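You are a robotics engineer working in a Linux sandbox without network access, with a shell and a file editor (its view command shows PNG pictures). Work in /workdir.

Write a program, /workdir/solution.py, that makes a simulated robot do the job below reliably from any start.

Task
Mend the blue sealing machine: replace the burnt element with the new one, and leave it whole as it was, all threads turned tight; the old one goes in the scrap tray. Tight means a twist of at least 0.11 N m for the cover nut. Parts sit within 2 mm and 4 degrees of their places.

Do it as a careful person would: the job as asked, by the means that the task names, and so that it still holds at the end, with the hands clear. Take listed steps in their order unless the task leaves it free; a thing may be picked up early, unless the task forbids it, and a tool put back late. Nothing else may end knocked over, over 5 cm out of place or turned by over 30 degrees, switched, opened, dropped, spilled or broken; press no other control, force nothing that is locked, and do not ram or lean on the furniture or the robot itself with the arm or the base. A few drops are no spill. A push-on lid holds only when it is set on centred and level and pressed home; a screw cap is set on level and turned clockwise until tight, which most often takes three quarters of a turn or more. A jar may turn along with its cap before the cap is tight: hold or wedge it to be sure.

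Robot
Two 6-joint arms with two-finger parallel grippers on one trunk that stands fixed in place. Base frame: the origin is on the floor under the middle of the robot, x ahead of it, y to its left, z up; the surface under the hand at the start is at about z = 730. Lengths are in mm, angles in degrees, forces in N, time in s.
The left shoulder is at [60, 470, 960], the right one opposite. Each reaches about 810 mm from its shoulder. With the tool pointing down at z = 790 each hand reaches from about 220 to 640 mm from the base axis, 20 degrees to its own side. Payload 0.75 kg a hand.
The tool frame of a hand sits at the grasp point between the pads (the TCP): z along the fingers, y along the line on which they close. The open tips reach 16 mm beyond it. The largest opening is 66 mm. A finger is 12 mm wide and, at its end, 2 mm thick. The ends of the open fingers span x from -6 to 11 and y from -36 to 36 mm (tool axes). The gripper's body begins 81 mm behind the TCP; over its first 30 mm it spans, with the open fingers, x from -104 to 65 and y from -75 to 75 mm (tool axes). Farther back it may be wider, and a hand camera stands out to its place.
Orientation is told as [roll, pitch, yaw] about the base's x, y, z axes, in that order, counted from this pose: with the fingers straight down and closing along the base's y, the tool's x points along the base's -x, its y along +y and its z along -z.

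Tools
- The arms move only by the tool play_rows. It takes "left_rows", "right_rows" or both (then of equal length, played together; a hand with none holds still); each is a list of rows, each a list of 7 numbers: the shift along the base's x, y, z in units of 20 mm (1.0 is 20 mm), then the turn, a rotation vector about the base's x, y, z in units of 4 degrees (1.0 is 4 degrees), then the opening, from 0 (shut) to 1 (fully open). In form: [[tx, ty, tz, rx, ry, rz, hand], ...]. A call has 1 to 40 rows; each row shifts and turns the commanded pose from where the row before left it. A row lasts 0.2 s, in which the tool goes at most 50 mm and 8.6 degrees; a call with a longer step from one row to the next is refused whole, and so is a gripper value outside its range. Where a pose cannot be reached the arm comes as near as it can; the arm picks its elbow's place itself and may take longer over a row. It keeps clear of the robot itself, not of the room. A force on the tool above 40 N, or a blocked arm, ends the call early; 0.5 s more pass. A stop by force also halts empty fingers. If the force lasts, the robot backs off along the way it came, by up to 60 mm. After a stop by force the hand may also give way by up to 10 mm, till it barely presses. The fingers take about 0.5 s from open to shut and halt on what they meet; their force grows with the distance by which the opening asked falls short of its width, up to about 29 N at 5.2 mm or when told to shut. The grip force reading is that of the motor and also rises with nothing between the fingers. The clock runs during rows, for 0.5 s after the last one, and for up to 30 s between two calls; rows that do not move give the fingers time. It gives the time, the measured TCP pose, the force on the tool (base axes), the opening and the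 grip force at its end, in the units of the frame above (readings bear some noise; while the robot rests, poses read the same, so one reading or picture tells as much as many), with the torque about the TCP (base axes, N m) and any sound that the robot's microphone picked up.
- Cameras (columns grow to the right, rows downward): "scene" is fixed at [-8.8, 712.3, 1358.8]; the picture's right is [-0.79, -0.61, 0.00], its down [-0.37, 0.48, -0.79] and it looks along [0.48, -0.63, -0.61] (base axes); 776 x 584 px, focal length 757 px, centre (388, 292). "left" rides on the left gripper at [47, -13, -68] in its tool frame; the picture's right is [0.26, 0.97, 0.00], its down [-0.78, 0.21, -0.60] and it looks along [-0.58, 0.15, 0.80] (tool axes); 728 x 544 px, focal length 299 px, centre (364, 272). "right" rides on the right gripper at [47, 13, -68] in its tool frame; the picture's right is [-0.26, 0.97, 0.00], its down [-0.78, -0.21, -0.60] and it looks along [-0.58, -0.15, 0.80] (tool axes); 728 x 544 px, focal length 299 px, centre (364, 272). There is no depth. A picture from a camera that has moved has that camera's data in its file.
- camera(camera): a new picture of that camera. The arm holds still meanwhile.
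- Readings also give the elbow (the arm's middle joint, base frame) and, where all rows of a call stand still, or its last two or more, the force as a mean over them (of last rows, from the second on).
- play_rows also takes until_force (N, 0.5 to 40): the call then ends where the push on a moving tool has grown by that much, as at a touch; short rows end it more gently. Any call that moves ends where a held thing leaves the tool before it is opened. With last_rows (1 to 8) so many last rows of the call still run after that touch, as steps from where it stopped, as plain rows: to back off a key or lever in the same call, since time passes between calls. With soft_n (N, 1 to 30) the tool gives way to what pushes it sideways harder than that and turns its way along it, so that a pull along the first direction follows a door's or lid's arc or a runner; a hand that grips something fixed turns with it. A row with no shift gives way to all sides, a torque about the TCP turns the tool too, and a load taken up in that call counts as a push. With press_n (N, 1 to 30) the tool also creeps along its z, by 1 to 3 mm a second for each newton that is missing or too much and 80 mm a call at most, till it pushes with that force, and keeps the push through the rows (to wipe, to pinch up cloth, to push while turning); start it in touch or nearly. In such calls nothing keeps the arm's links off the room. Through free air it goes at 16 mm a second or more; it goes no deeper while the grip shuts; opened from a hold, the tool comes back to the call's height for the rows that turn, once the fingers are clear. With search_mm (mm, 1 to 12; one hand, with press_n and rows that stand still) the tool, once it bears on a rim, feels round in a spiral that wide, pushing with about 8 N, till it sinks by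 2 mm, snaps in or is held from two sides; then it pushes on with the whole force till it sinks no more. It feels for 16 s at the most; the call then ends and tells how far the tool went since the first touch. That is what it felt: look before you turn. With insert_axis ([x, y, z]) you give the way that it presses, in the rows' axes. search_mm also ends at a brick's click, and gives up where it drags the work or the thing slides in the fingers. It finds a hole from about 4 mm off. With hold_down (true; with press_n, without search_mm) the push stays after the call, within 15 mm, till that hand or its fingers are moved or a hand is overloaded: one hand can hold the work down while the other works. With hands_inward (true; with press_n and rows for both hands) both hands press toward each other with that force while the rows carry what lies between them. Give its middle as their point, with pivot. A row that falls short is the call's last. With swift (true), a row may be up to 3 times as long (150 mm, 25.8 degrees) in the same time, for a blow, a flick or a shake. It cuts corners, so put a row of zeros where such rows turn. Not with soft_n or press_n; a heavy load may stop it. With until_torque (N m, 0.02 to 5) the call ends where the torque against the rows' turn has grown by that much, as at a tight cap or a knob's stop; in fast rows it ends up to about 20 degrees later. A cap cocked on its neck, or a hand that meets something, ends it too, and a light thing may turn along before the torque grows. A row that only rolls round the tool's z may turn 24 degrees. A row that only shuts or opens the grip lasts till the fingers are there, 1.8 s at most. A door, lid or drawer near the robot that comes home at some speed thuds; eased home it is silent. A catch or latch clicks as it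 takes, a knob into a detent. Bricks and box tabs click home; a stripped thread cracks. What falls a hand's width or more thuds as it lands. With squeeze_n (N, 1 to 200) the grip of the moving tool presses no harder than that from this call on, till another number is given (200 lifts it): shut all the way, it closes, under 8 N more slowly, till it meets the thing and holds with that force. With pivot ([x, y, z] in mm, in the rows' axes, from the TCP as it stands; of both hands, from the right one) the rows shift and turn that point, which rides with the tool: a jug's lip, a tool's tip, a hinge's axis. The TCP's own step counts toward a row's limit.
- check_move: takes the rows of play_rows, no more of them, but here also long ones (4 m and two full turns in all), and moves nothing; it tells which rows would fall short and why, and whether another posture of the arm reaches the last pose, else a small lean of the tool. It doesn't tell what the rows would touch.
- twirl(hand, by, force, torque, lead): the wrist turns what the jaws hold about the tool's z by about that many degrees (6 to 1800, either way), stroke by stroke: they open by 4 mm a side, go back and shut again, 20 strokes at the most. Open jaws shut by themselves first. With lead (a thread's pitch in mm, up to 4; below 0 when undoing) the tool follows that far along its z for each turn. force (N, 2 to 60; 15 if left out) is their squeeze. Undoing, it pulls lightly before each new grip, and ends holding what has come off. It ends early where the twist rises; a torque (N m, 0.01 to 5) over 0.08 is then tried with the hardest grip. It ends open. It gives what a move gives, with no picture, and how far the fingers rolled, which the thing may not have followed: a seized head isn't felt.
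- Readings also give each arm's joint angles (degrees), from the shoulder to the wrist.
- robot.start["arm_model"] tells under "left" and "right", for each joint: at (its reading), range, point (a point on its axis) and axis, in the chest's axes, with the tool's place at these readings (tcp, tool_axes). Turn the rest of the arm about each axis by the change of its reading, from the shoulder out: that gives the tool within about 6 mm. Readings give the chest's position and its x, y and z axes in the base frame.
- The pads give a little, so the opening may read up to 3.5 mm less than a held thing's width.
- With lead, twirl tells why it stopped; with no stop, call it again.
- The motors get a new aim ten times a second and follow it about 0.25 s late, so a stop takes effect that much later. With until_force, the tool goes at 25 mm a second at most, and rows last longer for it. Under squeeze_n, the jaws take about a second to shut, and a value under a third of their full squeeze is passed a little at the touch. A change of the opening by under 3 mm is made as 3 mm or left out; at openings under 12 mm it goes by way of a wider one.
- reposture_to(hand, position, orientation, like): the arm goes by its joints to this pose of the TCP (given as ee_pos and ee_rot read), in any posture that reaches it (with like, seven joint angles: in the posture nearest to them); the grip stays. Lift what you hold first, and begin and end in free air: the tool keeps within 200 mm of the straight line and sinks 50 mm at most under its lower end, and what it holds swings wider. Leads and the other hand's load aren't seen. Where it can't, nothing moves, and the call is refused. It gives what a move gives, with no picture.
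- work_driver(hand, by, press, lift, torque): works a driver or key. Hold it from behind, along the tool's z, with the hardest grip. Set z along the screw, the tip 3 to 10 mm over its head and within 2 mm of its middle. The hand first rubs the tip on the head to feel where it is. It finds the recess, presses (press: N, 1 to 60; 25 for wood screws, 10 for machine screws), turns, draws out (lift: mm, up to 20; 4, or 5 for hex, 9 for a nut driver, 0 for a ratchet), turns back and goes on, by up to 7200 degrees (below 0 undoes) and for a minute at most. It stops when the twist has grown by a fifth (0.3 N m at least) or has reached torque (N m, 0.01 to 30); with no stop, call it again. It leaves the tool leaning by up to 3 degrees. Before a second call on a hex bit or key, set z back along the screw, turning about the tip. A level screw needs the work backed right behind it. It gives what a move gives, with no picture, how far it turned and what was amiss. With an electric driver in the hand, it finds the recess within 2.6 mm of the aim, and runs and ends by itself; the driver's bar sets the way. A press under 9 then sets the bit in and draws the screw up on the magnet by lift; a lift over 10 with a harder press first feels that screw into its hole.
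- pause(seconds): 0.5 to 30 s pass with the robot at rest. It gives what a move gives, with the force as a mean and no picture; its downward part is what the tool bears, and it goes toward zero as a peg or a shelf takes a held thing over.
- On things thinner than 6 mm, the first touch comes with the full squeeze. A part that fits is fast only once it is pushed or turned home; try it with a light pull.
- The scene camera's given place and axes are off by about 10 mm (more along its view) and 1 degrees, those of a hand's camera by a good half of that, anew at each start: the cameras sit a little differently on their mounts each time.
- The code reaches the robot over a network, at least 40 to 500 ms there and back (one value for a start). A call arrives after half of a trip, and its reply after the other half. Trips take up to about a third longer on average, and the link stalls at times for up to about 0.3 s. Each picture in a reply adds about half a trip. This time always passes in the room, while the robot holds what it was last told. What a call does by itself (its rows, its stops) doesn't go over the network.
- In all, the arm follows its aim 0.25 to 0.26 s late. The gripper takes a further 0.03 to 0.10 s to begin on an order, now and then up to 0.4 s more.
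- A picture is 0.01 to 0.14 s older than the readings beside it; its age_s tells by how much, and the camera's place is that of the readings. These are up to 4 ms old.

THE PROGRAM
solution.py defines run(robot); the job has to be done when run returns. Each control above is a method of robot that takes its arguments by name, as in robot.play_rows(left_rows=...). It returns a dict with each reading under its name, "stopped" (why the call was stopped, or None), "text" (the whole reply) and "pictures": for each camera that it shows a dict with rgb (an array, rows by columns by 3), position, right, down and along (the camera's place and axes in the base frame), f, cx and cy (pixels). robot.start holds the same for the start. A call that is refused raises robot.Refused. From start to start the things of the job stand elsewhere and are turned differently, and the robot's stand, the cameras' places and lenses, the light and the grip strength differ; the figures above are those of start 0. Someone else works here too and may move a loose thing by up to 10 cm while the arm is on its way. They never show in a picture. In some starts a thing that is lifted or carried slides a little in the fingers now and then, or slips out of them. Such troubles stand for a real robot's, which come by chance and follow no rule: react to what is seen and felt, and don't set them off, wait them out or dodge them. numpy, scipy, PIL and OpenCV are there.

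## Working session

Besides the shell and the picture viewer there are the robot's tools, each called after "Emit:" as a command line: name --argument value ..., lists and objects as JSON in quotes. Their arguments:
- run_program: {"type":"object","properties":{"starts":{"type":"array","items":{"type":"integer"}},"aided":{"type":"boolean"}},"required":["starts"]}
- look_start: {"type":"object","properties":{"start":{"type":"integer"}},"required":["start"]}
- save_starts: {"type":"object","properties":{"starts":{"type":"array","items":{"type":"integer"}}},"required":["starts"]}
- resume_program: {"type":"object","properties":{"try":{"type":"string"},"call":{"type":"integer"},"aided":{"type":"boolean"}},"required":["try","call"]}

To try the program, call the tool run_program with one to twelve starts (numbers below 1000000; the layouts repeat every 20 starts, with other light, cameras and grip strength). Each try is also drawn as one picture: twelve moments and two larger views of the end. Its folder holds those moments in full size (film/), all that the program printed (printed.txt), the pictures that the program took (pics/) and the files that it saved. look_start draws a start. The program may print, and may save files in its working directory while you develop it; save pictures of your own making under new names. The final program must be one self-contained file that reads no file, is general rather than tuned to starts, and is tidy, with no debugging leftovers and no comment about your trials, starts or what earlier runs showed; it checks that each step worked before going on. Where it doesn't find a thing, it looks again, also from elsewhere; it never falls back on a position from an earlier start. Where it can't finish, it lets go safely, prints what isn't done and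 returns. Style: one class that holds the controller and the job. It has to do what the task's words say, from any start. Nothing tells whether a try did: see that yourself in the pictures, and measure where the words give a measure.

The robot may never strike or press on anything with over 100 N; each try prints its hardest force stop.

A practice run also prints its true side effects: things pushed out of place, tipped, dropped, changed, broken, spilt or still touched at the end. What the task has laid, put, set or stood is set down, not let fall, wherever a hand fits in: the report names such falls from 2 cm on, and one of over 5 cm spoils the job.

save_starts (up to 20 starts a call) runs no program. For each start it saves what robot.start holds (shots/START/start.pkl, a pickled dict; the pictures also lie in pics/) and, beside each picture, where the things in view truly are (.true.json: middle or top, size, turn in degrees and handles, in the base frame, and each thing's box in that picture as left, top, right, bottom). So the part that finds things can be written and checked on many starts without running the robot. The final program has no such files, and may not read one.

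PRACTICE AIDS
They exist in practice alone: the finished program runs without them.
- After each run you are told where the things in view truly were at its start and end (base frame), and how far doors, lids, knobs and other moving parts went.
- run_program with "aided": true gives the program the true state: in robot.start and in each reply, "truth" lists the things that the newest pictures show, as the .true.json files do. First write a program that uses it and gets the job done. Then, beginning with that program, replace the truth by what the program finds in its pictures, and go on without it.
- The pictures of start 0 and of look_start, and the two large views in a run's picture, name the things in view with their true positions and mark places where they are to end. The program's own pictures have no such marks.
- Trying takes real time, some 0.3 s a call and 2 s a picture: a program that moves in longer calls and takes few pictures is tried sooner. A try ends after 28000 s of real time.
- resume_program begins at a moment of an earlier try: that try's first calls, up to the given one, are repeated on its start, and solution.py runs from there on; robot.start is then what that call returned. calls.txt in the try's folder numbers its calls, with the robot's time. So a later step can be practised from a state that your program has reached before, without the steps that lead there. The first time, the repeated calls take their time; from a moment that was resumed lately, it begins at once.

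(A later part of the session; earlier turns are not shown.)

Emit:
run_program --starts '[412,413,414,415,416,417,418,419,427,428,430,438]'

```text
start 412: the program ran to its end; ended at 1511 s after 716 calls; force stops 0; side effects: none; picture: runs/071_start412/film.png
truly, at the start (base frame, mm): new element middle [265.0, 300.0, 756.0], turned -90.0 degrees; non-stick cover middle [380.0, 190.0, 803.0], turned -90.0 degrees; terminal cap middle [380.0, 278.0, 815.0], turned -90.0 degrees; terminal cap middle [380.0, 102.0, 815.0], turned -90.0 degrees; cover nut middle [352.0, 232.0, 807.0], turned -90.0 degrees; cover nut middle [408.0, 148.0, 807.0], turned -90.0 degrees; burnt element middle [380.0, 190.0, 805.0], turned -90.0 degrees; scrap tray top [260.0, 20.0, 744.0], turned -90.0 degrees; blue sealing machine middle [376.0, 190.0, 794.0], turned -90.0 degrees; sealer repair work board middle [305.0, 170.0, 742.0], turned -90.0 degrees; kitchen scale tare button middle [464.0, 795.0, 779.0], slid to -0.0 (shut 0.0, open 2.0); sealer repair leaflet middle [633.0, 169.0, 863.0], turned -91.0 degrees
truly, at the end (base frame, mm): new element middle [380.0, 191.0, 805.0], turned -90.0 degrees; non-stick cover middle [380.0, 191.0, 803.0], turned -90.0 degrees; terminal cap middle [379.0, 279.0, 815.0], turned -91.0 degrees; terminal cap middle [380.0, 103.0, 815.0], turned -90.0 degrees; cover nut middle [351.0, 233.0, 807.0], turned 104.0 degrees; cover nut middle [408.0, 149.0, 807.0], turned 23.0 degrees; burnt element middle [260.0, 19.0, 746.0], turned -90.0 degrees; scrap tray top [260.0, 20.0, 744.0], turned -90.0 degrees; blue sealing machine middle [375.0, 191.0, 794.0], turned -90.0 degrees; sealer repair work board middle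 [305.0, 170.0, 742.0], turned -90.0 degrees; sealing machine arm middle [380.0, -62.0, 843.0], turned to 178.0 degrees (shut 0.0, open 178.0); scrap tray middle [260.0, 20.0, 751.0], turned -90.0 degrees; sealer repair leaflet middle [633.0, 169.0, 863.0], turned -91.0 degrees
truly, parts that move: kitchen scale tare button slides from 0 (shut) to 2 (open) mm: -0 at the start, -0 to -0 on the way, -0 at the end; sealing machine arm turns from 0 (shut) to 178 (open) degrees: 178 at the start, 178 to 178 on the way, 178 at the end
The sealer is mended.

start 413: the program ran to its end; ended at 1568 s after 707 calls; force stops 0; side effects: none; picture: runs/071_start413/film.png
truly, at the start (base frame, mm): new element middle [265.0, 300.0, 756.0], turned -90.0 degrees; non-stick cover middle [380.0, 190.0, 803.0], turned -90.0 degrees; terminal cap middle [380.0, 278.0, 815.0], turned -90.0 degrees; terminal cap middle [380.0, 102.0, 815.0], turned -90.0 degrees; cover nut middle [352.0, 232.0, 807.0], turned -90.0 degrees; cover nut middle [408.0, 148.0, 807.0], turned -90.0 degrees; burnt element middle [380.0, 190.0, 805.0], turned -90.0 degrees; blue sealing machine middle [376.0, 190.0, 794.0], turned -90.0 degrees; sealer repair work board middle [305.0, 170.0, 742.0], turned -90.0 degrees
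truly, at the end (base frame, mm): new element middle [379.0, 192.0, 805.0], turned -90.0 degrees; non-stick cover middle [380.0, 191.0, 803.0], turned -90.0 degrees; terminal cap middle [379.0, 280.0, 815.0], turned -91.0 degrees; terminal cap middle [379.0, 104.0, 815.0], turned -89.0 degrees; cover nut middle [351.0, 234.0, 807.0], turned 111.0 degrees; cover nut middle [407.0, 150.0, 807.0], turned 130.0 degrees; blue sealing machine middle [374.0, 192.0, 794.0], turned -90.0 degrees; sealer repair work board middle [305.0, 170.0, 742.0], turned -90.0 degrees; sealing machine arm middle [379.0, -61.0, 843.0], turned to 178.0 degrees (shut 0.0, open 178.0); scrap tray middle [260.0, 20.0, 751.0], turned -90.0 degrees; sealer repair leaflet middle [643.0, 155.0, 863.0], turned -80.0 degrees
truly, parts that move: sealing machine arm turns from 0 (shut) to 178 (open) degrees: 178 at the start, 178 to 178 on the way, 178 at the end; kitchen scale tare button slides from 0 (shut) to 2 (open) mm: -0 at the start, -0 to -0 on the way, -0 at the end
The sealer is mended.

start 414: the program ran to its end; ended at 37 s after 24 calls; force stops 0; side effects: none; picture: runs/071_start414/film.png
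truly, at the start (base frame, mm): new element middle [265.0, 300.0, 756.0], turned -90.0 degrees; non-stick cover middle [380.0, 190.0, 803.0], turned -90.0 degrees; terminal cap middle [380.0, 278.0, 815.0], turned -90.0 degrees; terminal cap middle [380.0, 102.0, 815.0], turned -90.0 degrees; cover nut middle [352.0, 232.0, 807.0], turned -90.0 degrees; cover nut middle [408.0, 148.0, 807.0], turned -90.0 degrees; burnt element middle [380.0, 190.0, 805.0], turned -90.0 degrees; scrap tray top [260.0, 20.0, 744.0], turned -90.0 degrees; sealing machine arm middle [380.0, -63.0, 843.0], turned to 178.0 degrees (shut 0.0, open 178.0); scrap tray middle [260.0, 20.0, 751.0], turned -90.0 degrees; blue sealing machine middle [376.0, 190.0, 794.0], turned -90.0 degrees; sealer repair work board middle [305.0, 170.0, 742.0], turned -90.0 degrees; sealer repair leaflet middle [600.0, 150.0, 863.0], turned -90.0 degrees
truly, at the end (base frame, mm): new element middle [265.0, 300.0, 756.0], turned -90.0 degrees; non-stick cover middle [380.0, 190.0, 803.0], turned -90.0 degrees; terminal cap middle [380.0, 278.0, 815.0], turned -90.0 degrees; terminal cap middle [380.0, 102.0, 815.0], turned -90.0 degrees; cover nut middle [352.0, 232.0, 807.0], turned -90.0 degrees; cover nut middle [408.0, 148.0, 807.0], turned -90.0 degrees; burnt element middle [380.0, 190.0, 805.0], turned -90.0 degrees; scrap tray top [260.0, 20.0, 744.0], turned -90.0 degrees; blue sealing machine middle [376.0, 190.0, 794.0], turned -90.0 degrees; sealer repair work board middle [305.0, 170.0, 742.0], turned -90.0 degrees; sealer repair leaflet middle [600.0, 150.0, 863.0], turned -90.0 degrees; scrap tray middle [260.0, 20.0, 751.0], turned -90.0 degrees
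truly, parts that move: sealing machine arm turns from 0 (shut) to 178 (open) degrees: 178 at the start, 178 to 178 on the way, 178 at the end
mishap t=10 call 2 calibrate arm a move was stopped in row 40 (right hand): the arm was blocked; the commanded pose is now 
mishap t=15 call 6 calibrate arm a move fell short
mishap t=20 call 10 calibrate arm a move fell short
mishap t=25 call 14 calibrate arm a move fell short
mishap t=29 call 18 calibrate arm a move fell short
mishap t=34 call 22 calibrate arm a move fell short
Stopped because a move fell short. Not done: calibrate arm; locate tray; survey new element; park nut 1; park nut 2; park cover; park cap 1; park cap 2; scrap old element; fit new element; fit cap 1; fit cap 2; fit cover; tighten nut 1; tighten nut 2; inspect sealer

start 415: the program ran to its end; ended at 1763 s after 770 calls; force stops 0; side effects: none; picture: runs/071_start415/film.png
truly, at the start (base frame, mm): new element middle [265.0, 300.0, 756.0], turned -90.0 degrees; non-stick cover middle [380.0, 190.0, 803.0], turned -90.0 degrees; terminal cap middle [380.0, 278.0, 815.0], turned -90.0 degrees; terminal cap middle [380.0, 102.0, 815.0], turned -90.0 degrees; cover nut middle [352.0, 232.0, 807.0], turned -90.0 degrees; cover nut middle [408.0, 148.0, 807.0], turned -90.0 degrees; burnt element middle [380.0, 190.0, 805.0], turned -90.0 degrees; scrap tray top [260.0, 20.0, 744.0], turned -90.0 degrees; sealing machine arm middle [380.0, -62.0, 843.0], turned to 178.0 degrees (shut 0.0, open 178.0); scrap tray middle [260.0, 20.0, 751.0], turned -90.0 degrees; blue sealing machine middle [376.0, 190.0, 794.0], turned -90.0 degrees; sealer repair work board middle [305.0, 170.0, 742.0], turned -90.0 degrees; sealer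 repair leaflet middle [630.0, 228.0, 863.0], turned -99.0 degrees
truly, at the end (base frame, mm): new element middle [379.0, 192.0, 805.0], turned -90.0 degrees; non-stick cover middle [380.0, 192.0, 803.0], turned -90.0 degrees; terminal cap middle [378.0, 280.0, 815.0], turned -89.0 degrees; terminal cap middle [379.0, 104.0, 815.0], turned -91.0 degrees; cover nut middle [351.0, 233.0, 807.0], turned 97.0 degrees; cover nut middle [407.0, 150.0, 807.0], turned 84.0 degrees; blue sealing machine middle [374.0, 192.0, 794.0], turned -90.0 degrees; sealer repair work board middle [305.0, 170.0, 742.0], turned -90.0 degrees; sealing machine arm middle [380.0, -61.0, 843.0], turned to 178.0 degrees (shut 0.0, open 178.0); scrap tray middle [260.0, 20.0, 751.0], turned -90.0 degrees; sealer repair leaflet middle [630.0, 228.0, 863.0], turned -99.0 degrees
truly, parts that move: sealing machine arm turns from 0 (shut) to 178 (open) degrees: 178 at the start, 178 to 178 on the way, 178 at the end; kitchen scale tare button slides from 0 (shut) to 2 (open) mm: -0 at the start, -0 to -0 on the way, -0 at the end
mishap t=880 call 393 fit cap 1 the cap 1 is not where it was
The sealer is mended.

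start 416: the program ran to its end; ended at 1394 s after 706 calls; force stops 0; side effects: none; picture: runs/071_start416/film.png
truly, at the start (base frame, mm): new element middle [265.0, 300.0, 756.0], turned -90.0 degrees; non-stick cover middle [380.0, 190.0, 803.0], turned -90.0 degrees; terminal cap middle [380.0, 278.0, 815.0], turned -90.0 degrees; terminal cap middle [380.0, 102.0, 815.0], turned -90.0 degrees; cover nut middle [352.0, 232.0, 807.0], turned -90.0 degrees; cover nut middle [408.0, 148.0, 807.0], turned -90.0 degrees; burnt element middle [380.0, 190.0, 805.0], turned -90.0 degrees; scrap tray top [260.0, 20.0, 744.0], turned -90.0 degrees; sealing machine arm middle [380.0, -62.0, 843.0], turned to 178.0 degrees (shut 0.0, open 178.0); scrap tray middle [260.0, 20.0, 751.0], turned -90.0 degrees; blue sealing machine middle [376.0, 190.0, 794.0], turned -90.0 degrees; sealer repair work board middle [305.0, 170.0, 742.0], turned -90.0 degrees; sealer repair leaflet middle [623.0, 157.0, 863.0], turned -91.0 degrees; kitchen scale tare button middle [464.0, 795.0, 779.0], slid to -0.0 (shut 0.0, open 2.0)
truly, at the end (base frame, mm): new element middle [379.0, 192.0, 805.0], turned -90.0 degrees; non-stick cover middle [379.0, 192.0, 803.0], turned -90.0 degrees; terminal cap middle [379.0, 279.0, 815.0], turned -90.0 degrees; terminal cap middle [379.0, 103.0, 815.0], turned -89.0 degrees; cover nut middle [351.0, 233.0, 807.0], turned 123.0 degrees; cover nut middle [407.0, 149.0, 807.0], turned 129.0 degrees; burnt element middle [262.0, 19.0, 746.0], turned -90.0 degrees; scrap tray top [260.0, 20.0, 744.0], turned -90.0 degrees; blue sealing machine middle [375.0, 191.0, 794.0], turned -90.0 degrees; sealer repair work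 board middle [305.0, 170.0, 742.0], turned -90.0 degrees; sealing machine arm middle [380.0, -61.0, 843.0], turned to 178.0 degrees (shut 0.0, open 178.0); sealer repair leaflet middle [623.0, 157.0, 863.0], turned -91.0 degrees; scrap tray middle [260.0, 20.0, 751.0], turned -90.0 degrees
truly, parts that move: sealing machine arm turns from 0 (shut) to 178 (open) degrees: 178 at the start, 178 to 178 on the way, 178 at the end; kitchen scale tare button slides from 0 (shut) to 2 (open) mm: -0 at the start, -0 to -0 on the way, -0 at the end
The sealer is mended.

start 417: the program ran to its end; ended at 1390 s after 731 calls; force stops 0; side effects: none; picture: runs/071_start417/film.png
truly, at the start (base frame, mm): new element middle [265.0, 300.0, 756.0], turned -90.0 degrees; non-stick cover middle [380.0, 190.0, 803.0], turned -90.0 degrees; terminal cap middle [380.0, 278.0, 815.0], turned -90.0 degrees; terminal cap middle [380.0, 102.0, 815.0], turned -90.0 degrees; cover nut middle [352.0, 232.0, 807.0], turned -90.0 degrees; cover nut middle [408.0, 148.0, 807.0], turned -90.0 degrees; burnt element middle [380.0, 190.0, 805.0], turned -90.0 degrees; scrap tray top [260.0, 20.0, 744.0], turned -90.0 degrees; sealing machine arm middle [380.0, -63.0, 843.0], turned to 178.0 degrees (shut 0.0, open 178.0); scrap tray middle [260.0, 20.0, 751.0], turned -90.0 degrees; blue sealing machine middle [376.0, 190.0, 794.0], turned -90.0 degrees; sealer repair work board middle [305.0, 170.0, 742.0], turned -90.0 degrees; sealer repair leaflet middle [634.0, 166.0, 863.0], turned -95.0 degrees
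truly, at the end (base frame, mm): new element middle [378.0, 192.0, 805.0], turned -89.0 degrees; non-stick cover middle [377.0, 192.0, 803.0], turned -89.0 degrees; terminal cap middle [377.0, 280.0, 815.0], turned -88.0 degrees; terminal cap middle [379.0, 104.0, 815.0], turned -90.0 degrees; cover nut middle [349.0, 233.0, 807.0], turned 132.0 degrees; cover nut middle [406.0, 150.0, 807.0], turned 96.0 degrees; blue sealing machine middle [373.0, 191.0, 794.0], turned -89.0 degrees; sealer repair work board middle [305.0, 170.0, 742.0], turned -90.0 degrees; sealing machine arm middle [381.0, -61.0, 843.0], turned to 178.0 degrees (shut 0.0, open 178.0); scrap tray middle [261.0, 18.0, 751.0], turned -90.0 degrees; sealer repair leaflet middle [634.0, 166.0, 863.0], turned -95.0 degrees
truly, parts that move: sealing machine arm turns from 0 (shut) to 178 (open) degrees: 178 at the start, 178 to 178 on the way, 178 at the end; kitchen scale tare button slides from 0 (shut) to 2 (open) mm: -0 at the start, -0 to -0 on the way, -0 at the end
The sealer is mended.

start 418: the program ran to its end; ended at 1501 s after 775 calls; force stops 0; side effects: none; picture: runs/071_start418/film.png
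truly, at the start (base frame, mm): new element middle [315.0, -50.0, 756.0], turned -90.0 degrees; non-stick cover middle [430.0, -160.0, 803.0], turned -90.0 degrees; terminal cap middle [430.0, -72.0, 815.0], turned -90.0 degrees; terminal cap middle [430.0, -248.0, 815.0], turned -90.0 degrees; cover nut middle [402.0, -118.0, 807.0], turned -90.0 degrees; cover nut middle [458.0, -202.0, 807.0], turned -90.0 degrees; burnt element middle [430.0, -160.0, 805.0], turned -90.0 degrees; scrap tray top [310.0, -330.0, 744.0], turned -90.0 degrees; sealing machine arm middle [430.0, -412.0, 843.0], turned to 178.0 degrees (shut 0.0, open 178.0); scrap tray middle [310.0, -330.0, 751.0], turned -90.0 degrees; blue sealing machine middle [426.0, -160.0, 794.0], turned -90.0 degrees; sealer repair work board middle [355.0, -180.0, 742.0], turned -90.0 degrees; sealer repair leaflet middle [675.0, -179.0, 863.0], turned -83.0 degrees
truly, at the end (base frame, mm): new element middle [427.0, -162.0, 805.0], turned -88.0 degrees; non-stick cover middle [427.0, -162.0, 803.0], turned -89.0 degrees; terminal cap middle [424.0, -73.0, 815.0], turned -88.0 degrees; terminal cap middle [429.0, -249.0, 815.0], turned -90.0 degrees; cover nut middle [397.0, -120.0, 807.0], turned 73.0 degrees; cover nut middle [456.0, -203.0, 807.0], turned 117.0 degrees; burnt element middle [312.0, -328.0, 746.0], turned -90.0 degrees; scrap tray top [310.0, -330.0, 744.0], turned -90.0 degrees; blue sealing machine middle [422.0, -161.0, 794.0], turned -88.0 degrees; sealer repair work board middle [355.0, -180.0, 742.0], turned -90.0 degrees; sealing machine arm middle [434.0, -414.0, 843.0], turned to 178.0 degrees (shut 0.0, open 178.0); scrap tray middle [310.0, -330.0, 751.0], turned -90.0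 degrees; sealer repair leaflet middle [675.0, -179.0, 863.0], turned -83.0 degrees; marker pen middle [510.0, 630.0, 769.0], turned -172.0 degrees; kitchen scale middle [600.0, 500.0, 769.0], turned -90.0 degrees
truly, parts that move: sealing machine arm turns from 0 (shut) to 178 (open) degrees: 178 at the start, 178 to 178 on the way, 178 at the end; kitchen scale tare button slides from 0 (shut) to 2 (open) mm: -0 at the start, -0 to -0 on the way, -0 at the end
The sealer is mended.

start 419: the program ran to its end; ended at 1455 s after 759 calls; force stops 0; side effects: none; picture: runs/071_start419/film.png
truly, at the start (base frame, mm): new element middle [315.0, -50.0, 756.0], turned -90.0 degrees; non-stick cover middle [430.0, -160.0, 803.0], turned -90.0 degrees; terminal cap middle [430.0, -72.0, 815.0], turned -90.0 degrees; terminal cap middle [430.0, -248.0, 815.0], turned -90.0 degrees; cover nut middle [402.0, -118.0, 807.0], turned -90.0 degrees; cover nut middle [458.0, -202.0, 807.0], turned -90.0 degrees; burnt element middle [430.0, -160.0, 805.0], turned -90.0 degrees; scrap tray top [310.0, -330.0, 744.0], turned -90.0 degrees; sealing machine arm middle [430.0, -412.0, 843.0], turned to 178.0 degrees (shut 0.0, open 178.0); scrap tray middle [310.0, -330.0, 751.0], turned -90.0 degrees; blue sealing machine middle [426.0, -160.0, 794.0], turned -90.0 degrees; sealer repair work board middle [355.0, -180.0, 742.0], turned -90.0 degrees; sealer repair leaflet middle [680.0, -131.0, 863.0], turned -95.0 degrees
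truly, at the end (base frame, mm): new element middle [426.0, -162.0, 805.0], turned -88.0 degrees; non-stick cover middle [425.0, -162.0, 803.0], turned -88.0 degrees; terminal cap middle [423.0, -73.0, 815.0], turned -88.0 degrees; terminal cap middle [429.0, -249.0, 815.0], turned -88.0 degrees; cover nut middle [397.0, -120.0, 807.0], turned 46.0 degrees; cover nut middle [456.0, -202.0, 807.0], turned -1.0 degrees; burnt element middle [312.0, -328.0, 746.0], turned -89.0 degrees; scrap tray top [310.0, -330.0, 744.0], turned -90.0 degrees; blue sealing machine middle [422.0, -161.0, 794.0], turned -88.0 degrees; sealer repair work board middle [355.0, -180.0, 742.0], turned -90.0 degrees; sealing machine arm middle [435.0, -414.0, 843.0], turned to 178.0 degrees (shut 0.0, open 178.0); scrap tray middle [310.0, -330.0, 751.0], turned -90.0 degrees; sealer repair leaflet middle [680.0, -131.0, 863.0], turned -95.0 degrees; marker pen middle [510.0, 630.0, 769.0], turned -172.0 degrees; kitchen scale middle [600.0, 500.0, 769.0], turned -90.0 degrees
truly, parts that move: sealing machine arm turns from 0 (shut) to 178 (open) degrees: 178 at the start, 178 to 178 on the way, 178 at the end; kitchen scale tare button slides from 0 (shut) to 2 (open) mm: -0 at the start, -0 to -0 on the way, -0 at the end
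The sealer is mended.

start 427: the program ran to its end; ended at 1418 s after 773 calls; force stops 0; side effects: none; picture: runs/071_start427/film.png
truly, at the start (base frame, mm): new element middle [315.0, -50.0, 756.0], turned -90.0 degrees; non-stick cover middle [430.0, -160.0, 803.0], turned -90.0 degrees; terminal cap middle [430.0, -72.0, 815.0], turned -90.0 degrees; terminal cap middle [430.0, -248.0, 815.0], turned -90.0 degrees; cover nut middle [402.0, -118.0, 807.0], turned -90.0 degrees; cover nut middle [458.0, -202.0, 807.0], turned -90.0 degrees; burnt element middle [430.0, -160.0, 805.0], turned -90.0 degrees; scrap tray top [310.0, -330.0, 744.0], turned -90.0 degrees; sealing machine arm middle [430.0, -412.0, 843.0], turned to 178.0 degrees (shut 0.0, open 178.0); blue sealing machine middle [426.0, -160.0, 794.0], turned -90.0 degrees; sealer repair work board middle [355.0, -180.0, 742.0], turned -90.0 degrees; scrap tray middle [310.0, -330.0, 751.0], turned -90.0 degrees; sealer repair leaflet middle [673.0, -128.0, 863.0], turned -95.0 degrees
truly, at the end (base frame, mm): new element middle [425.0, -162.0, 805.0], turned -88.0 degrees; non-stick cover middle [425.0, -162.0, 803.0], turned -88.0 degrees; terminal cap middle [423.0, -73.0, 815.0], turned -88.0 degrees; terminal cap middle [429.0, -249.0, 815.0], turned -89.0 degrees; cover nut middle [397.0, -120.0, 807.0], turned -4.0 degrees; cover nut middle [455.0, -202.0, 807.0], turned 102.0 degrees; burnt element middle [309.0, -330.0, 746.0], turned -90.0 degrees; scrap tray top [311.0, -330.0, 744.0], turned -90.0 degrees; blue sealing machine middle [422.0, -161.0, 794.0], turned -88.0 degrees; sealer repair work board middle [355.0, -180.0, 742.0], turned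 -90.0 degrees; sealing machine arm middle [434.0, -414.0, 843.0], turned to 178.0 degrees (shut 0.0, open 178.0); scrap tray middle [311.0, -330.0, 751.0], turned -90.0 degrees; sealer repair leaflet middle [673.0, -128.0, 863.0], turned -95.0 degrees; kitchen scale middle [600.0, 500.0, 769.0], turned -90.0 degrees
truly, parts that move: sealing machine arm turns from 0 (shut) to 178 (open) degrees: 178 at the start, 178 to 178 on the way, 178 at the end; kitchen scale tare button slides from 0 (shut) to 2 (open) mm: -0 at the start, -0 to -0 on the way, -0 at the end
The sealer is mended.

start 428: the program ran to its end; ended at 1440 s after 754 calls; force stops 0; side effects: none; picture: runs/071_start428/film.png
truly, at the start (base frame, mm): new element middle [315.0, -50.0, 756.0], turned -90.0 degrees; non-stick cover middle [430.0, -160.0, 803.0], turned -90.0 degrees; terminal cap middle [430.0, -72.0, 815.0], turned -90.0 degrees; terminal cap middle [430.0, -248.0, 815.0], turned -90.0 degrees; cover nut middle [402.0, -118.0, 807.0], turned -90.0 degrees; cover nut middle [458.0, -202.0, 807.0], turned -90.0 degrees; burnt element middle [430.0, -160.0, 805.0], turned -90.0 degrees; scrap tray top [310.0, -330.0, 744.0], turned -90.0 degrees; sealing machine arm middle [430.0, -413.0, 843.0], turned to 178.0 degrees (shut 0.0, open 178.0); scrap tray middle [310.0, -330.0, 751.0], turned -90.0 degrees; blue sealing machine middle [425.0, -160.0, 794.0], turned -90.0 degrees; sealer repair work board middle [355.0, -180.0, 742.0], turned -90.0 degrees; sealer repair leaflet middle [691.0, -181.0, 863.0], turned -99.0 degrees
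truly, at the end (base frame, mm): new element middle [427.0, -162.0, 805.0], turned -88.0 degrees; non-stick cover middle [427.0, -162.0, 803.0], turned -89.0 degrees; terminal cap middle [424.0, -74.0, 815.0], turned -88.0 degrees; terminal cap middle [429.0, -250.0, 815.0], turned -80.0 degrees; cover nut middle [398.0, -120.0, 807.0], turned 112.0 degrees; cover nut middle [456.0, -203.0, 807.0], turned 119.0 degrees; burnt element middle [310.0, -330.0, 746.0], turned -90.0 degrees; scrap tray top [311.0, -330.0, 744.0], turned -90.0 degrees; blue sealing machine middle [422.0, -162.0, 794.0], turned -88.0 degrees; sealer repair work board middle [355.0, -180.0, 742.0], turned -90.0 degrees; sealing machine arm middle [433.0, -414.0, 843.0], turned to 178.0 degrees (shut 0.0, open 178.0); scrap tray middle [311.0, -330.0, 751.0], turned -90.0 degrees; sealer repair leaflet middle [691.0, -181.0, 863.0], turned -99.0 degrees; kitchen scale middle [600.0, 500.0, 769.0], turned -90.0 degrees
truly, parts that move: sealing machine arm turns from 0 (shut) to 178 (open) degrees: 178 at the start, 178 to 178 on the way, 178 at the end; kitchen scale tare button slides from 0 (shut) to 2 (open) mm: -0 at the start, -0 to -0 on the way, -0 at the end
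The sealer is mended.

start 430: the program ran to its end; ended at 1733 s after 721 calls; force stops 0; side effects: seal body was pushed out of place; picture: runs/071_start430/film.png
truly, at the start (base frame, mm): new element middle [315.0, -50.0, 756.0], turned -90.0 degrees; non-stick cover middle [430.0, -160.0, 803.0], turned -90.0 degrees; terminal cap middle [430.0, -72.0, 815.0], turned -90.0 degrees; terminal cap middle [430.0, -248.0, 815.0], turned -90.0 degrees; cover nut middle [402.0, -118.0, 807.0], turned -90.0 degrees; cover nut middle [458.0, -202.0, 807.0], turned -90.0 degrees; burnt element middle [430.0, -160.0, 805.0], turned -90.0 degrees; scrap tray top [310.0, -330.0, 744.0], turned -90.0 degrees; sealing machine arm middle [430.0, -412.0, 843.0], turned to 178.0 degrees (shut 0.0, open 178.0); blue sealing machine middle [426.0, -160.0, 794.0], turned -90.0 degrees; scrap tray middle [310.0, -330.0, 751.0], turned -90.0 degrees; sealer repair work board middle [355.0, -180.0, 742.0], turned -90.0 degrees; sealer repair leaflet middle [695.0, -189.0, 863.0], turned -98.0 degrees
truly, at the end (base frame, mm): new element middle [411.0, -72.0, 805.0], turned 15.0 degrees; non-stick cover middle [411.0, -72.0, 803.0], turned 16.0 degrees; terminal cap middle [326.0, -96.0, 816.0], turned 25.0 degrees; terminal cap middle [496.0, -49.0, 814.0], turned 14.0 degrees; cover nut middle [378.0, -110.0, 809.0], turned -34.0 degrees; cover nut middle [268.0, -209.0, 748.0], turned 145.0 degrees; burnt element middle [313.0, -366.0, 746.0], turned -87.0 degrees; sealer repair work board middle [351.0, -216.0, 742.0], turned -87.0 degrees; scrap tray middle [314.0, -366.0, 751.0], turned -87.0 degrees; blue sealing machine middle [412.0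, -76.0, 794.0], turned 15.0 degrees; kitchen scale tare button middle [514.0, 445.0, 779.0], slid to -0.0 (shut 0.0, open 2.0); marker pen middle [510.0, 630.0, 769.0], turned -172.0 degrees; kitchen scale middle [600.0, 500.0, 769.0], turned -90.0 degrees; sealer repair leaflet middle [841.0, -44.0, 863.0], turned -84.0 degrees
truly, parts that move: sealing machine arm turns from 0 (shut) to 178 (open) degrees: 178 at the start, 178 to 178 on the way, 178 at the end; kitchen scale tare button slides from 0 (shut) to 2 (open) mm: -0 at the start, -0 to -0 on the way, -0 at the end
mishap t=1289 call 584 tighten nut 1 the sealer was not found
mishap t=1377 call 611 tighten nut 1 the sealer was not found
mishap t=1465 call 638 tighten nut 1 the sealer was not found
mishap t=1553 call 665 tighten nut 1 the sealer was not found
mishap t=1641 call 692 tighten nut 1 the sealer was not found
mishap t=1729 call 719 tighten nut 1 the sealer was not found
Stopped because the sealer was not found. Not done: tighten nut 1; tighten nut 2; inspect sealer

start 438: the program ran to its end; ended at 1426 s after 757 calls; force stops 0; side effects: none; picture: runs/071_start438/film.png
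truly, at the start (base frame, mm): new element middle [315.0, -50.0, 756.0], turned -90.0 degrees; non-stick cover middle [430.0, -160.0, 803.0], turned -90.0 degrees; terminal cap middle [430.0, -72.0, 815.0], turned -90.0 degrees; terminal cap middle [430.0, -248.0, 815.0], turned -90.0 degrees; cover nut middle [402.0, -118.0, 807.0], turned -90.0 degrees; cover nut middle [458.0, -202.0, 807.0], turned -90.0 degrees; burnt element middle [430.0, -160.0, 805.0], turned -90.0 degrees; scrap tray top [310.0, -330.0, 744.0], turned -90.0 degrees; sealing machine arm middle [430.0, -413.0, 843.0], turned to 178.0 degrees (shut 0.0, open 178.0); blue sealing machine middle [425.0, -160.0, 794.0], turned -90.0 degrees; sealer repair work board middle [355.0, -180.0, 742.0], turned -90.0 degrees; scrap tray middle [310.0, -330.0, 751.0], turned -90.0 degrees; sealer repair leaflet middle [675.0, -180.0, 863.0], turned -83.0 degrees
truly, at the end (base frame, mm): new element middle [426.0, -161.0, 805.0], turned -89.0 degrees; non-stick cover middle [426.0, -161.0, 803.0], turned -88.0 degrees; terminal cap middle [423.0, -73.0, 815.0], turned -88.0 degrees; terminal cap middle [429.0, -249.0, 815.0], turned 2.0 degrees; cover nut middle [397.0, -120.0, 807.0], turned 104.0 degrees; cover nut middle [455.0, -202.0, 807.0], turned 93.0 degrees; burnt element middle [309.0, -329.0, 746.0], turned -90.0 degrees; scrap tray top [312.0, -330.0, 744.0], turned -90.0 degrees; blue sealing machine middle [422.0, -161.0, 794.0], turned -88.0 degrees; sealer repair work board middle [355.0, -180.0, 742.0], turned -90.0 degrees; sealing machine arm middle [434.0, -413.0, 843.0], turned to 178.0 degrees (shut 0.0, open 178.0); scrap tray middle [312.0, -330.0, 751.0], turned -90.0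 degrees; sealer repair leaflet middle [675.0, -180.0, 863.0], turned -83.0 degrees; kitchen scale tare button middle [514.0, 445.0, 779.0], slid to -0.0 (shut 0.0, open 2.0); marker pen middle [510.0, 630.0, 769.0], turned -172.0 degrees; kitchen scale middle [600.0, 500.0, 769.0], turned -90.0 degrees
truly, parts that move: sealing machine arm turns from 0 (shut) to 178 (open) degrees: 178 at the start, 178 to 178 on the way, 178 at the end; kitchen scale tare button slides from 0 (shut) to 2 (open) mm: -0 at the start, -0 to -0 on the way, -0 at the end
mishap t=788 call 429 fit cap 2 the cap 2 is not where it was
The sealer is mended.
```

```bash
cd /workdir; head -24 runs/071_start414/log.txt | cut -c1-330; head -5 runs/071_start414/calls.txt | cut -c1-400; echo; awk '/checkpoint fit_cover/,/MISHAP/' runs/071_start430/log.txt | grep -vE "^spot" | sed -n '1,75p' | cut -c1-200 | tail -52
```

```text
sight 0.9936320988530275 [370.45 206.18 740.  ] -0.2446803958969716
   [2] stopped in row 40 (right hand): the arm was blocked; the commanded pose is now the measured one
      . [2] t=10.4 p=[ 201.42 -647.03  351.  ] yaw=0.9 tilt=[1.39 0.52] F=[-5.6, 0.1, -5.3] M=[0.08, 0.07, 0.02] w=66.0 g=0.1 lag=[0.   0.68 0.5  0.   0.   0.  ]
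== MISHAP calibrate ('arm',) RuntimeError('a move was stopped in row 40 (right hand): the arm was blocked; the commanded pose is now the measured one') move <- calibrate <- wrapped
   truth 
== checkpoint mishap1 2 10.4
      . [3] t=11.8 p=[ 203.02 -646.92  350.4 ] yaw=0.8 tilt=[1.59 0.52] F=[3.4, -0.3, -0.5] M=[-0.02, -0.1, -0.01] w=66.0 g=0.1 lag=[-0.01  0.37 -0.94  0.02  0.77 -0.09]
      . [4] t=13.1 p=[ 203.02 -646.92  350.8 ] yaw=0.8 tilt=[1.69 0.52] F=[2.5, -1.4, -0.8] M=[-0.05, -0.07, -0.02] w=66.0 g=0.1 lag=[-0.01  0.33 -0.76  0.02  0.73 -0.09]
sight 0.994559303538638 [370.75 204.98 740.  ] -0.13622245712260767
   [6] right hand out of reach, approached as far as the arm can: row 1 (row 1: joint 3, 5 at its end (1 is at the shoulder); short by 12.0 mm and 1.0 degrees)
      . [6] t=15.2 p=[ 201.49 -646.31  351.4 ] yaw=0.7 tilt=[1.69 0.52] F=[2.8, 0.2, -1.2] M=[-0.06, -0.07, 0.01] w=66.0 g=0.1 lag=[ -3.22  33.03 -91.93  -0.29  61.05  -3.24]
== MISHAP calibrate ('arm',) RuntimeError('a move fell short') move <- calibrate <- wrapped
   truth 
== checkpoint mishap2 6 15.2
      . [7] t=16.5 p=[ 200.29 -644.41  354.3 ] yaw=0.7 tilt=[1.99 0.52] F=[-0.9, -1.1, -5.0] M=[-0.05, -0.01, 0.05] w=66.0 g=0.0 lag=[-0.23  0.09  0.51  0.02 -0.3  -0.22]
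      . [8] t=17.8 p=[ 200.29 -644.31  354.7 ] yaw=0.7 tilt=[2.09 0.52] F=[-1.0, -1.5, -4.7] M=[-0.05, 0.03, 0.09] w=66.0 g=0.0 lag=[-0.24  0.05  0.68  0.03 -0.33 -0.23]
sight 0.9946149977013813 [371.41 203.59 740.  ] -0.2874397708841712
   [10] right hand out of reach, approached as far as the arm can: row 1 (row 1: joint 3, 5 at its end (1 is at the shoulder); short by 10.0 mm and 1.0 degrees)
      . [10] t=19.9 p=[ 201.11 -641.79  355.1 ] yaw=0.8 tilt=[2.09 0.63] F=[0.0, -1.4, -5.2] M=[0.01, -0.05, 0.1] w=66.0 g=0.0 lag=[ -3.49  33.2  -91.42  -0.38  60.76  -3.56]
== MISHAP calibrate ('arm',) RuntimeError('a move fell short') move <- calibrate <- wrapped
   truth 
== checkpoint mishap3 10 19.9
      . [11] t=21.2 p=[ 200.3  -638.59  362.8 ] yaw=0.8 tilt=[2.88 1.14] F=[-5.3, -0.4, -8.3] M=[-0.07, 0.08, 0.07] w=66.0 g=0.1 lag=[-0.19  2.82 -4.13 -0.53  2.14 -0.46]
      . [12] t=22.6 p=[ 200.2  -638.49  362.9 ] yaw=0.8 tilt=[2.88 1.14] F=[-4.2, -0.5, -6.6] M=[-0.09, 0.08, 0.07] w=66.0 g=0.0 lag=[-0.2   2.79 -4.04 -0.53  2.08 -0.48]
1 0.2 s camera
2 10.4 s play_rows
3 11.8 s play_rows
4 13.1 s play_rows
5 13.3 s camera

look 116 [489] board:0.25/163[ 0.68 -0.15  0.07] sealer:0.25/163[ 4.32 -0.39  0.26] cover:0.23/43[ 0.    0.34 -0.05] nut 1:0.21/76[-0.08  0.2 ]
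      . [490] t=1064.8 p=[-28.36  39.47 142.6 ] yaw=0.1 tilt=[-0.51 -0.69] F=[-0.5, -0.3, -4.9] M=[0.11, 0.01, 0.04] w=29.9 g=0.1 lag=[-0.03 -0.86 -0.47 -0.08 -0.1   0.25]
      . [491] t=1067.3 p=[  9.36   0.55 146.24] yaw=0.0 tilt=[-0.14  0.4 ] F=[-4.6, -2.3, 1.7] M=[-0.09, 0.04, -0.07] w=65.9 g=0.0 lag=[-0.15  0.66 -0.58 -0.18  0.18 -0.16]
look 117 [492] board:0.96/357[ 0.08 -0.04 -0.01] sealer:0.96/357[-0.25  0.08  0.04] cover:1.00/120[ 0.31  0.34 -0.04]
      . [493] t=1071.0 p=[-26.55  40.4  103.81] yaw=0.3 tilt=[0.13 0.19] F=[1.6, 0.6, 3.0] M=[-0.11, 0.11, 0.08] w=29.9 g=0.0 lag=[ 0.41  1.01 -0.32 -0.23  0.28  0.77]
look 118 [494] board:0.76/193[ 0.57  0.05 -0.2 ] sealer:0.76/193[ 0.07 -0.49 -0.06] cover:1.00/55[-0.22 -0.28 -0.03] nut 1:0.79/73[ 0.14 -0.43]
   rise 5.57 [] []
      . [495] t=1074.9 p=[-28.14  38.84  99.33] yaw=-150.1 tilt=[-0.46 -0.86] F=[-5.5, -5.0, 0.6] M=[0.07, -0.14, -0.09] w=29.9 g=0.0 lag=[ 0.26  0.45 -0.46  0.27 -0.06 -0.2 ]
      . [496] t=1076.3 p=[-31.05  42.19  97.84] yaw=-149.3 tilt=[-0.35 -0.46] F=[8.3, 8.3, -2.7] M=[-0.06, 0.1, -0.11] w=29.9 g=0.1 lag=[ 0.14 -0.95  0.26  0.36 -0.25 -0.56]
      . [497] t=1077.8 p=[-30.94  42.41  99.96] yaw=-148.9 tilt=[-0.18 -0.37] F=[5.2, 5.8, -1.9] M=[-0.03, -0.07, -0.07] w=29.9 g=0.0 lag=[-0.33 -1.09  0.35  0.51 -0.48 -0.57]
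      . [498] t=1079.3 p=[-29.35  42.97 102.56] yaw=-149.3 tilt=[-0.02  0.54] F=[4.5, 6.0, -2.3] M=[0.0, -0.08, -0.06] w=29.9 g=0.1 lag=[-0.34 -0.66  0.22  0.   -0.02 -0.41]
      . [499] t=1080.8 p=[-28.64  41.59 102.79] yaw=-149.2 tilt=[0.15 0.06] F=[-5.0, -3.9, -0.6] M=[0.07, 0.01, 0.07] w=29.9 g=0.0 lag=[-0.35  0.61 -0.38  0.02 -0.    0.3 ]
      . [500] t=1082.2 p=[-28.35  42.24  89.32] yaw=-149.5 tilt=[0.17 0.22] F=[1.5, 1.3, 3.8] M=[-0.13, 0.03, 0.13] w=29.9 g=0.1 lag=[-0.36  0.78  0.37  0.41 -0.2   0.03]
      . [501] t=1083.7 p=[-28.98  40.14  87.03] yaw=-149.3 tilt=[ 0.15 -0.14] F=[1.8, 2.9, 2.5] M=[-0.02, 0.12, -0.09] w=29.9 g=0.1 lag=[-0.34  0.92  0.01  0.32  0.19 -0.71]
      . [502] t=1086.0 p=[-30.18  40.84  86.52] yaw=-148.8 tilt=[0.04 0.02] F=[0.0, 0.3, 3.0] M=[0.09, -0.08, 0.07] w=21.1 g=7.4 lag=[-0.42  0.89 -0.17  0.11  0.36 -0.1 ]
      . [503] t=1087.4 p=[-30.18  40.94  86.42] yaw=-148.8 tilt=[0.04 0.02] F=[3.0, 4.9, 5.4] M=[-0.13, 0.12, -0.09] w=21.1 g=7.5 lag=[-0.19  0.52  0.26 -0.4  -0.38 -0.01]
      . [504] t=1092.0 p=[-31.19  40.23  84.11] yaw=-122.2 tilt=[-0.16 -0.24] F=[1.7, 2.6, 4.7] M=[-0.07, 0.16, 0.1] w=21.1 g=7.1 lag=[-0.22  0.31  0.14 -0.37 -0.38  0.55]
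      . [505] t=1093.5 p=[-31.29  40.22  84.2 ] yaw=-122.3 tilt=[-0.25 -0.19] F=[-2.6, -2.7, -3.1] M=[0.06, -0.16, -0.04] w=21.1 g=7.0 lag=[ 0.03  0.01  0.   -0.11 -0.03 -0.02]
      . [506] t=1095.5 p=[-31.88  40.91  84.38] yaw=-122.4 tilt=[-0.41 -0.08] F=[-0.2, 0.0, 1.2] M=[-0.06, -0.02, -0.04] w=30.0 g=0.0 lag=[ 0.01 -0.01  0.08 -0.33 -0.13 -0.05]
      . [507] t=1098.0 p=[-33.36  39.4   85.12] yaw=0.3 tilt=[-0.87 -0.58] F=[-6.1, -6.1, -1.1] M=[0.08, -0.01, -0.13] w=30.1 g=0.0 lag=[ 0.   -0.03  0.26 -0.31 -1.05  0.14]
look 119 [508] board:0.71/169[ 0.36  0.03 -0.28] sealer:0.71/169[-2.27 -0.45  0.54] cover:0.91/42[ 1.6   0.18 -0.46] nut 1:0.82/75[ 0.35 -0.18]
   rise 5.39 [] []
      . [509] t=1101.9 p=[-27.09  41.82  85.79] yaw=-149.9 tilt=[ 0.01 -0.02] F=[4.3, 4.4, -0.1] M=[-0.07, 0.08, -0.08] w=30.1 g=0.0 lag=[ 0.01  0.06  0.2   0.08  0.06 -0.19]
      . [510] t=1103.3 p=[-29.1   41.16  87.2 ] yaw=-149.5 tilt=[ 0.01 -0.03] F=[7.8, 7.9, -3.4] M=[0.07, -0.07, -0.09] w=30.1 g=0.0 lag=[ 0.22 -0.61  0.23  0.16  0.07 -0.46]
      . [511] t=1105.4 p=[-29.4   41.17  87.3 ] yaw=-149.5 tilt=[ 0.01 -0.03] F=[8.2, 7.9, -0.2] M=[-0.03, 0.12, -0.06] w=21.4 g=7.0 lag=[ 0.19 -0.56  0.17  0.15  0.09 -0.48]
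      . [512] t=1106.8 p=[-28.91  41.41  86.85] yaw=-149.0 tilt=[ 0.47 -0.22] F=[0.1, 4.4, 4.2] M=[-0.01, 0.21, -0.01] w=21.4 g=6.8 lag=[-0.83  0.49  0.08 -0.6  -0.46  0.1 ]
      . [513] t=1111.3 p=[-27.92  41.69  85.35] yaw=-122.2 tilt=[ 0.52 -0.11] F=[3.6, 6.7, 3.4] M=[-0.13, 0.1, 0.15] w=21.4 g=7.0 lag=[-0.74  0.26  0.18 -0.67 -0.22  1.02]
      . [514] t=1112.9 p=[-28.12  41.69  85.46] yaw=-122.4 tilt=[ 0.52 -0.1 ] F=[0.4, 0.2, -0.1] M=[0.04, -0.16, -0.02] w=21.4 g=6.4 lag=[-0.02  0.04 -0.04 -0.    0.01 -0.21]
      . [515] t=1114.4 p=[-27.52  42.49  85.37] yaw=-122.2 tilt=[0.68 0.15] F=[6.1, 6.5, -1.1] M=[-0.07, 0.08, -0.1] w=30.4 g=0.1 lag=[-0.    0.03 -0.05 -0.08  0.32  0.04]
      . [516] t=1116.8 p=[-29.89  40.77  86.88] yaw=0.5 tilt=[-0.16 -0.45] F=[-4.0, -3.3, -0.1] M=[-0.02, 0.08, -0.08] w=30.4 g=0.1 lag=[ 0.01  0.02  0.3  -0.29 -1.11  0.17]
look 120 [517] board:0.74/171[ 0.37 -0.03 -0.14] sealer:0.74/171[-0.58  0.05 -0.26] cover:0.84/45[ 0.44 -0.16 -0.04] nut 1:0.88/75[ 0.15 -0.48]
   rise 4.91 [] []
      . [518] t=1120.7 p=[-26.03  41.92  86.84] yaw=-149.5 tilt=[ 0.92 -0.07] F=[0.9, 2.8, -0.7] M=[-0.1, 0.07, -0.1] w=30.4 g=0.1 lag=[ 0.01 -0.03  0.38  0.25 -0.19 -0.48]
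      . [519] t=1122.2 p=[-28.51  42.5   87.18] yaw=-149.0 tilt=[0.32 0.13] F=[6.7, 7.8, -3.2] M=[0.05, -0.12, -0.08] w=30.4 g=0.0 lag=[-0.33 -0.63  0.33  0.4   0.17 -0.36]
      . [520] t=1124.2 p=[-28.42  41.49  87.37] yaw=-149.0 tilt=[0.23 0.08] F=[2.1, 2.6, 0.3] M=[0.1, -0.09, -0.02] w=21.2 g=7.3 lag=[-0.23 -0.56  0.24  0.38  0.09 -0.25]
      . [521] t=1125.7 p=[-28.22  41.63  87.3 ] yaw=-148.6 tilt=[ 0.53 -0.21] F=[-4.1, 0.6, 4.1] M=[-0.05, 0.22, -0.07] w=21.2 g=7.1 lag=[-0.9   0.46  0.21 -0.76 -0.8   0.02]
      . [522] t=1130.2 p=[-27.64  41.22  84.42] yaw=-121.6 tilt=[ 0.64 -0.27] F=[1.6, 4.9, 3.0] M=[-0.17, 0.12, 0.16] w=21.2 g=7.5 lag=[-0.86  0.19  0.08 -0.65 -0.37  1.01]
      . [523] t=1131.7 p=[-27.74  41.2   84.5 ] yaw=-121.6 tilt=[ 0.47 -0.17] F=[-3.7, -3.4, 0.7] M=[0.06, -0.14, -0.08] w=21.2 g=7.9 lag=[ 0.07 -0.01  0.03 -0.22 -0.08  0.17]
      . [524] t=1133.7 p=[-29.23  42.32  84.39] yaw=-121.5 tilt=[ 0.39 -0.12] F=[1.3, 1.0, 0.9] M=[-0.03, 0.17, 0.04] w=30.0 g=0.0 lag=[-0.11  0.01 -0.03 -0.33 -0.06  0.15]
      . [525] t=1136.2 p=[-30.42  40.13  84.85] yaw=0.6 tilt=[ 0.09 -0.77] F=[-2.0, -3.9, -0.6] M=[0.06, -0.09, -0.07] w=30.2 g=0.0 lag=[-0.12  0.02  0.05 -0.07 -0.9  -0.01]
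look 121 [526] board:0.41/169[ 0.04 -0.07  0.18] sealer:0.41/169[2.02 0.69 1.07] cover:0.89/42[-1.41 -0.23 -0.12] nut 1:0.15/76[0.08 0.74]
      . [527] t=1138.9 p=[-29.85  40.63 143.06] yaw=0.9 tilt=[-0.   -0.99] F=[-0.3, 0.1, -4.6] M=[0.03, -0.08, -0.09] w=30.2 g=0.1 lag=[-0.12 -1.15  0.11  0.01 -0.91 -0.04]
      . [528] t=1141.4 p=[ 11.02   1.64 148.92] yaw=0.3 tilt=[-0.24  0.38] F=[-9.3, -6.6, -0.8] M=[0.01, -0.12, -0.1] w=66.0 g=0.0 lag=[-0.11  0.4   0.54 -0.3  -0.87  0.12]
look 122 [529] board:0.95/355[0.27 0.11 0.05] sealer:0.95/355[0.87 0.48 0.65] cover:1.00/119[-0.59  0.83 -0.31]
      . [530] t=1146.9 p=[-22.92  43.48 106.76] yaw=0.4 tilt=[0.97 0.83] F=[3.1, 1.1, 3.7] M=[-0.03, 0.05, 0.05] w=30.0 g=0.1 lag=[ 0.4   0.92  0.63 -0.11  0.4   0.75]
look 123 [531] board:0.76/187[ 0.74  0.   -0.08] sealer:0.76/187[-0.   -0.45 -0.42] cover:0.98/55[ 0.05 -0.41  0.06] nut 1:0.78/72[ 0.22 -1.62]
   rise 3.29 [] []
      . [532] t=1150.8 p=[-26.03  40.87 101.87] yaw=-150.9 tilt=[-0.84 -1.53] F=[-7.1, -8.1, 0.0] M=[0.05, -0.07, -0.13] w=30.0 g=0.1 lag=[ 0.11 -0.61  2.22  0.61 -2.74 -0.8 ]
      . [533] t=1152.3 p=[-27.34  45.24  90.25] yaw=-149.3 tilt=[0.64 0.25] F=[4.0, 2.1, 2.0] M=[-0.05, 0.05, -0.07] w=30.0 g=0.0 lag=[ 0.1  -0.59  2.83  0.92 -2.73 -0.91]
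      . [534] t=1153.8 p=[-30.89  43.34  86.5 ] yaw=-149.0 tilt=[0.02 0.1 ] F=[0.0, 0.8, 1.9] M=[-0.05, 0.01, -0.02] w=30.0 g=0.1 lag=[-0.34 -0.34  0.37  0.38 -0.04 -0.26]
      . [535] t=1155.2 p=[-29.8   42.22  86.21] yaw=-149.4 tilt=[0.07 0.03] F=[-4.1, -3.9, 0.3] M=[0.08, -0.02, 0.06] w=30.0 g=0.0 lag=[-0.49 -0.35 -0.33 -0.02  0.23  0.28]
      . [536] t=1156.7 p=[-30.29  41.51  87.08] yaw=-149.5 tilt=[-0.22 -0.27] F=[-7.1, -6.3, -0.2] M=[0.13, -0.04, 0.1] w=30.0 g=0.1 lag=[-0.55 -0.54 -0.28  0.3  -0.1   0.24]
```

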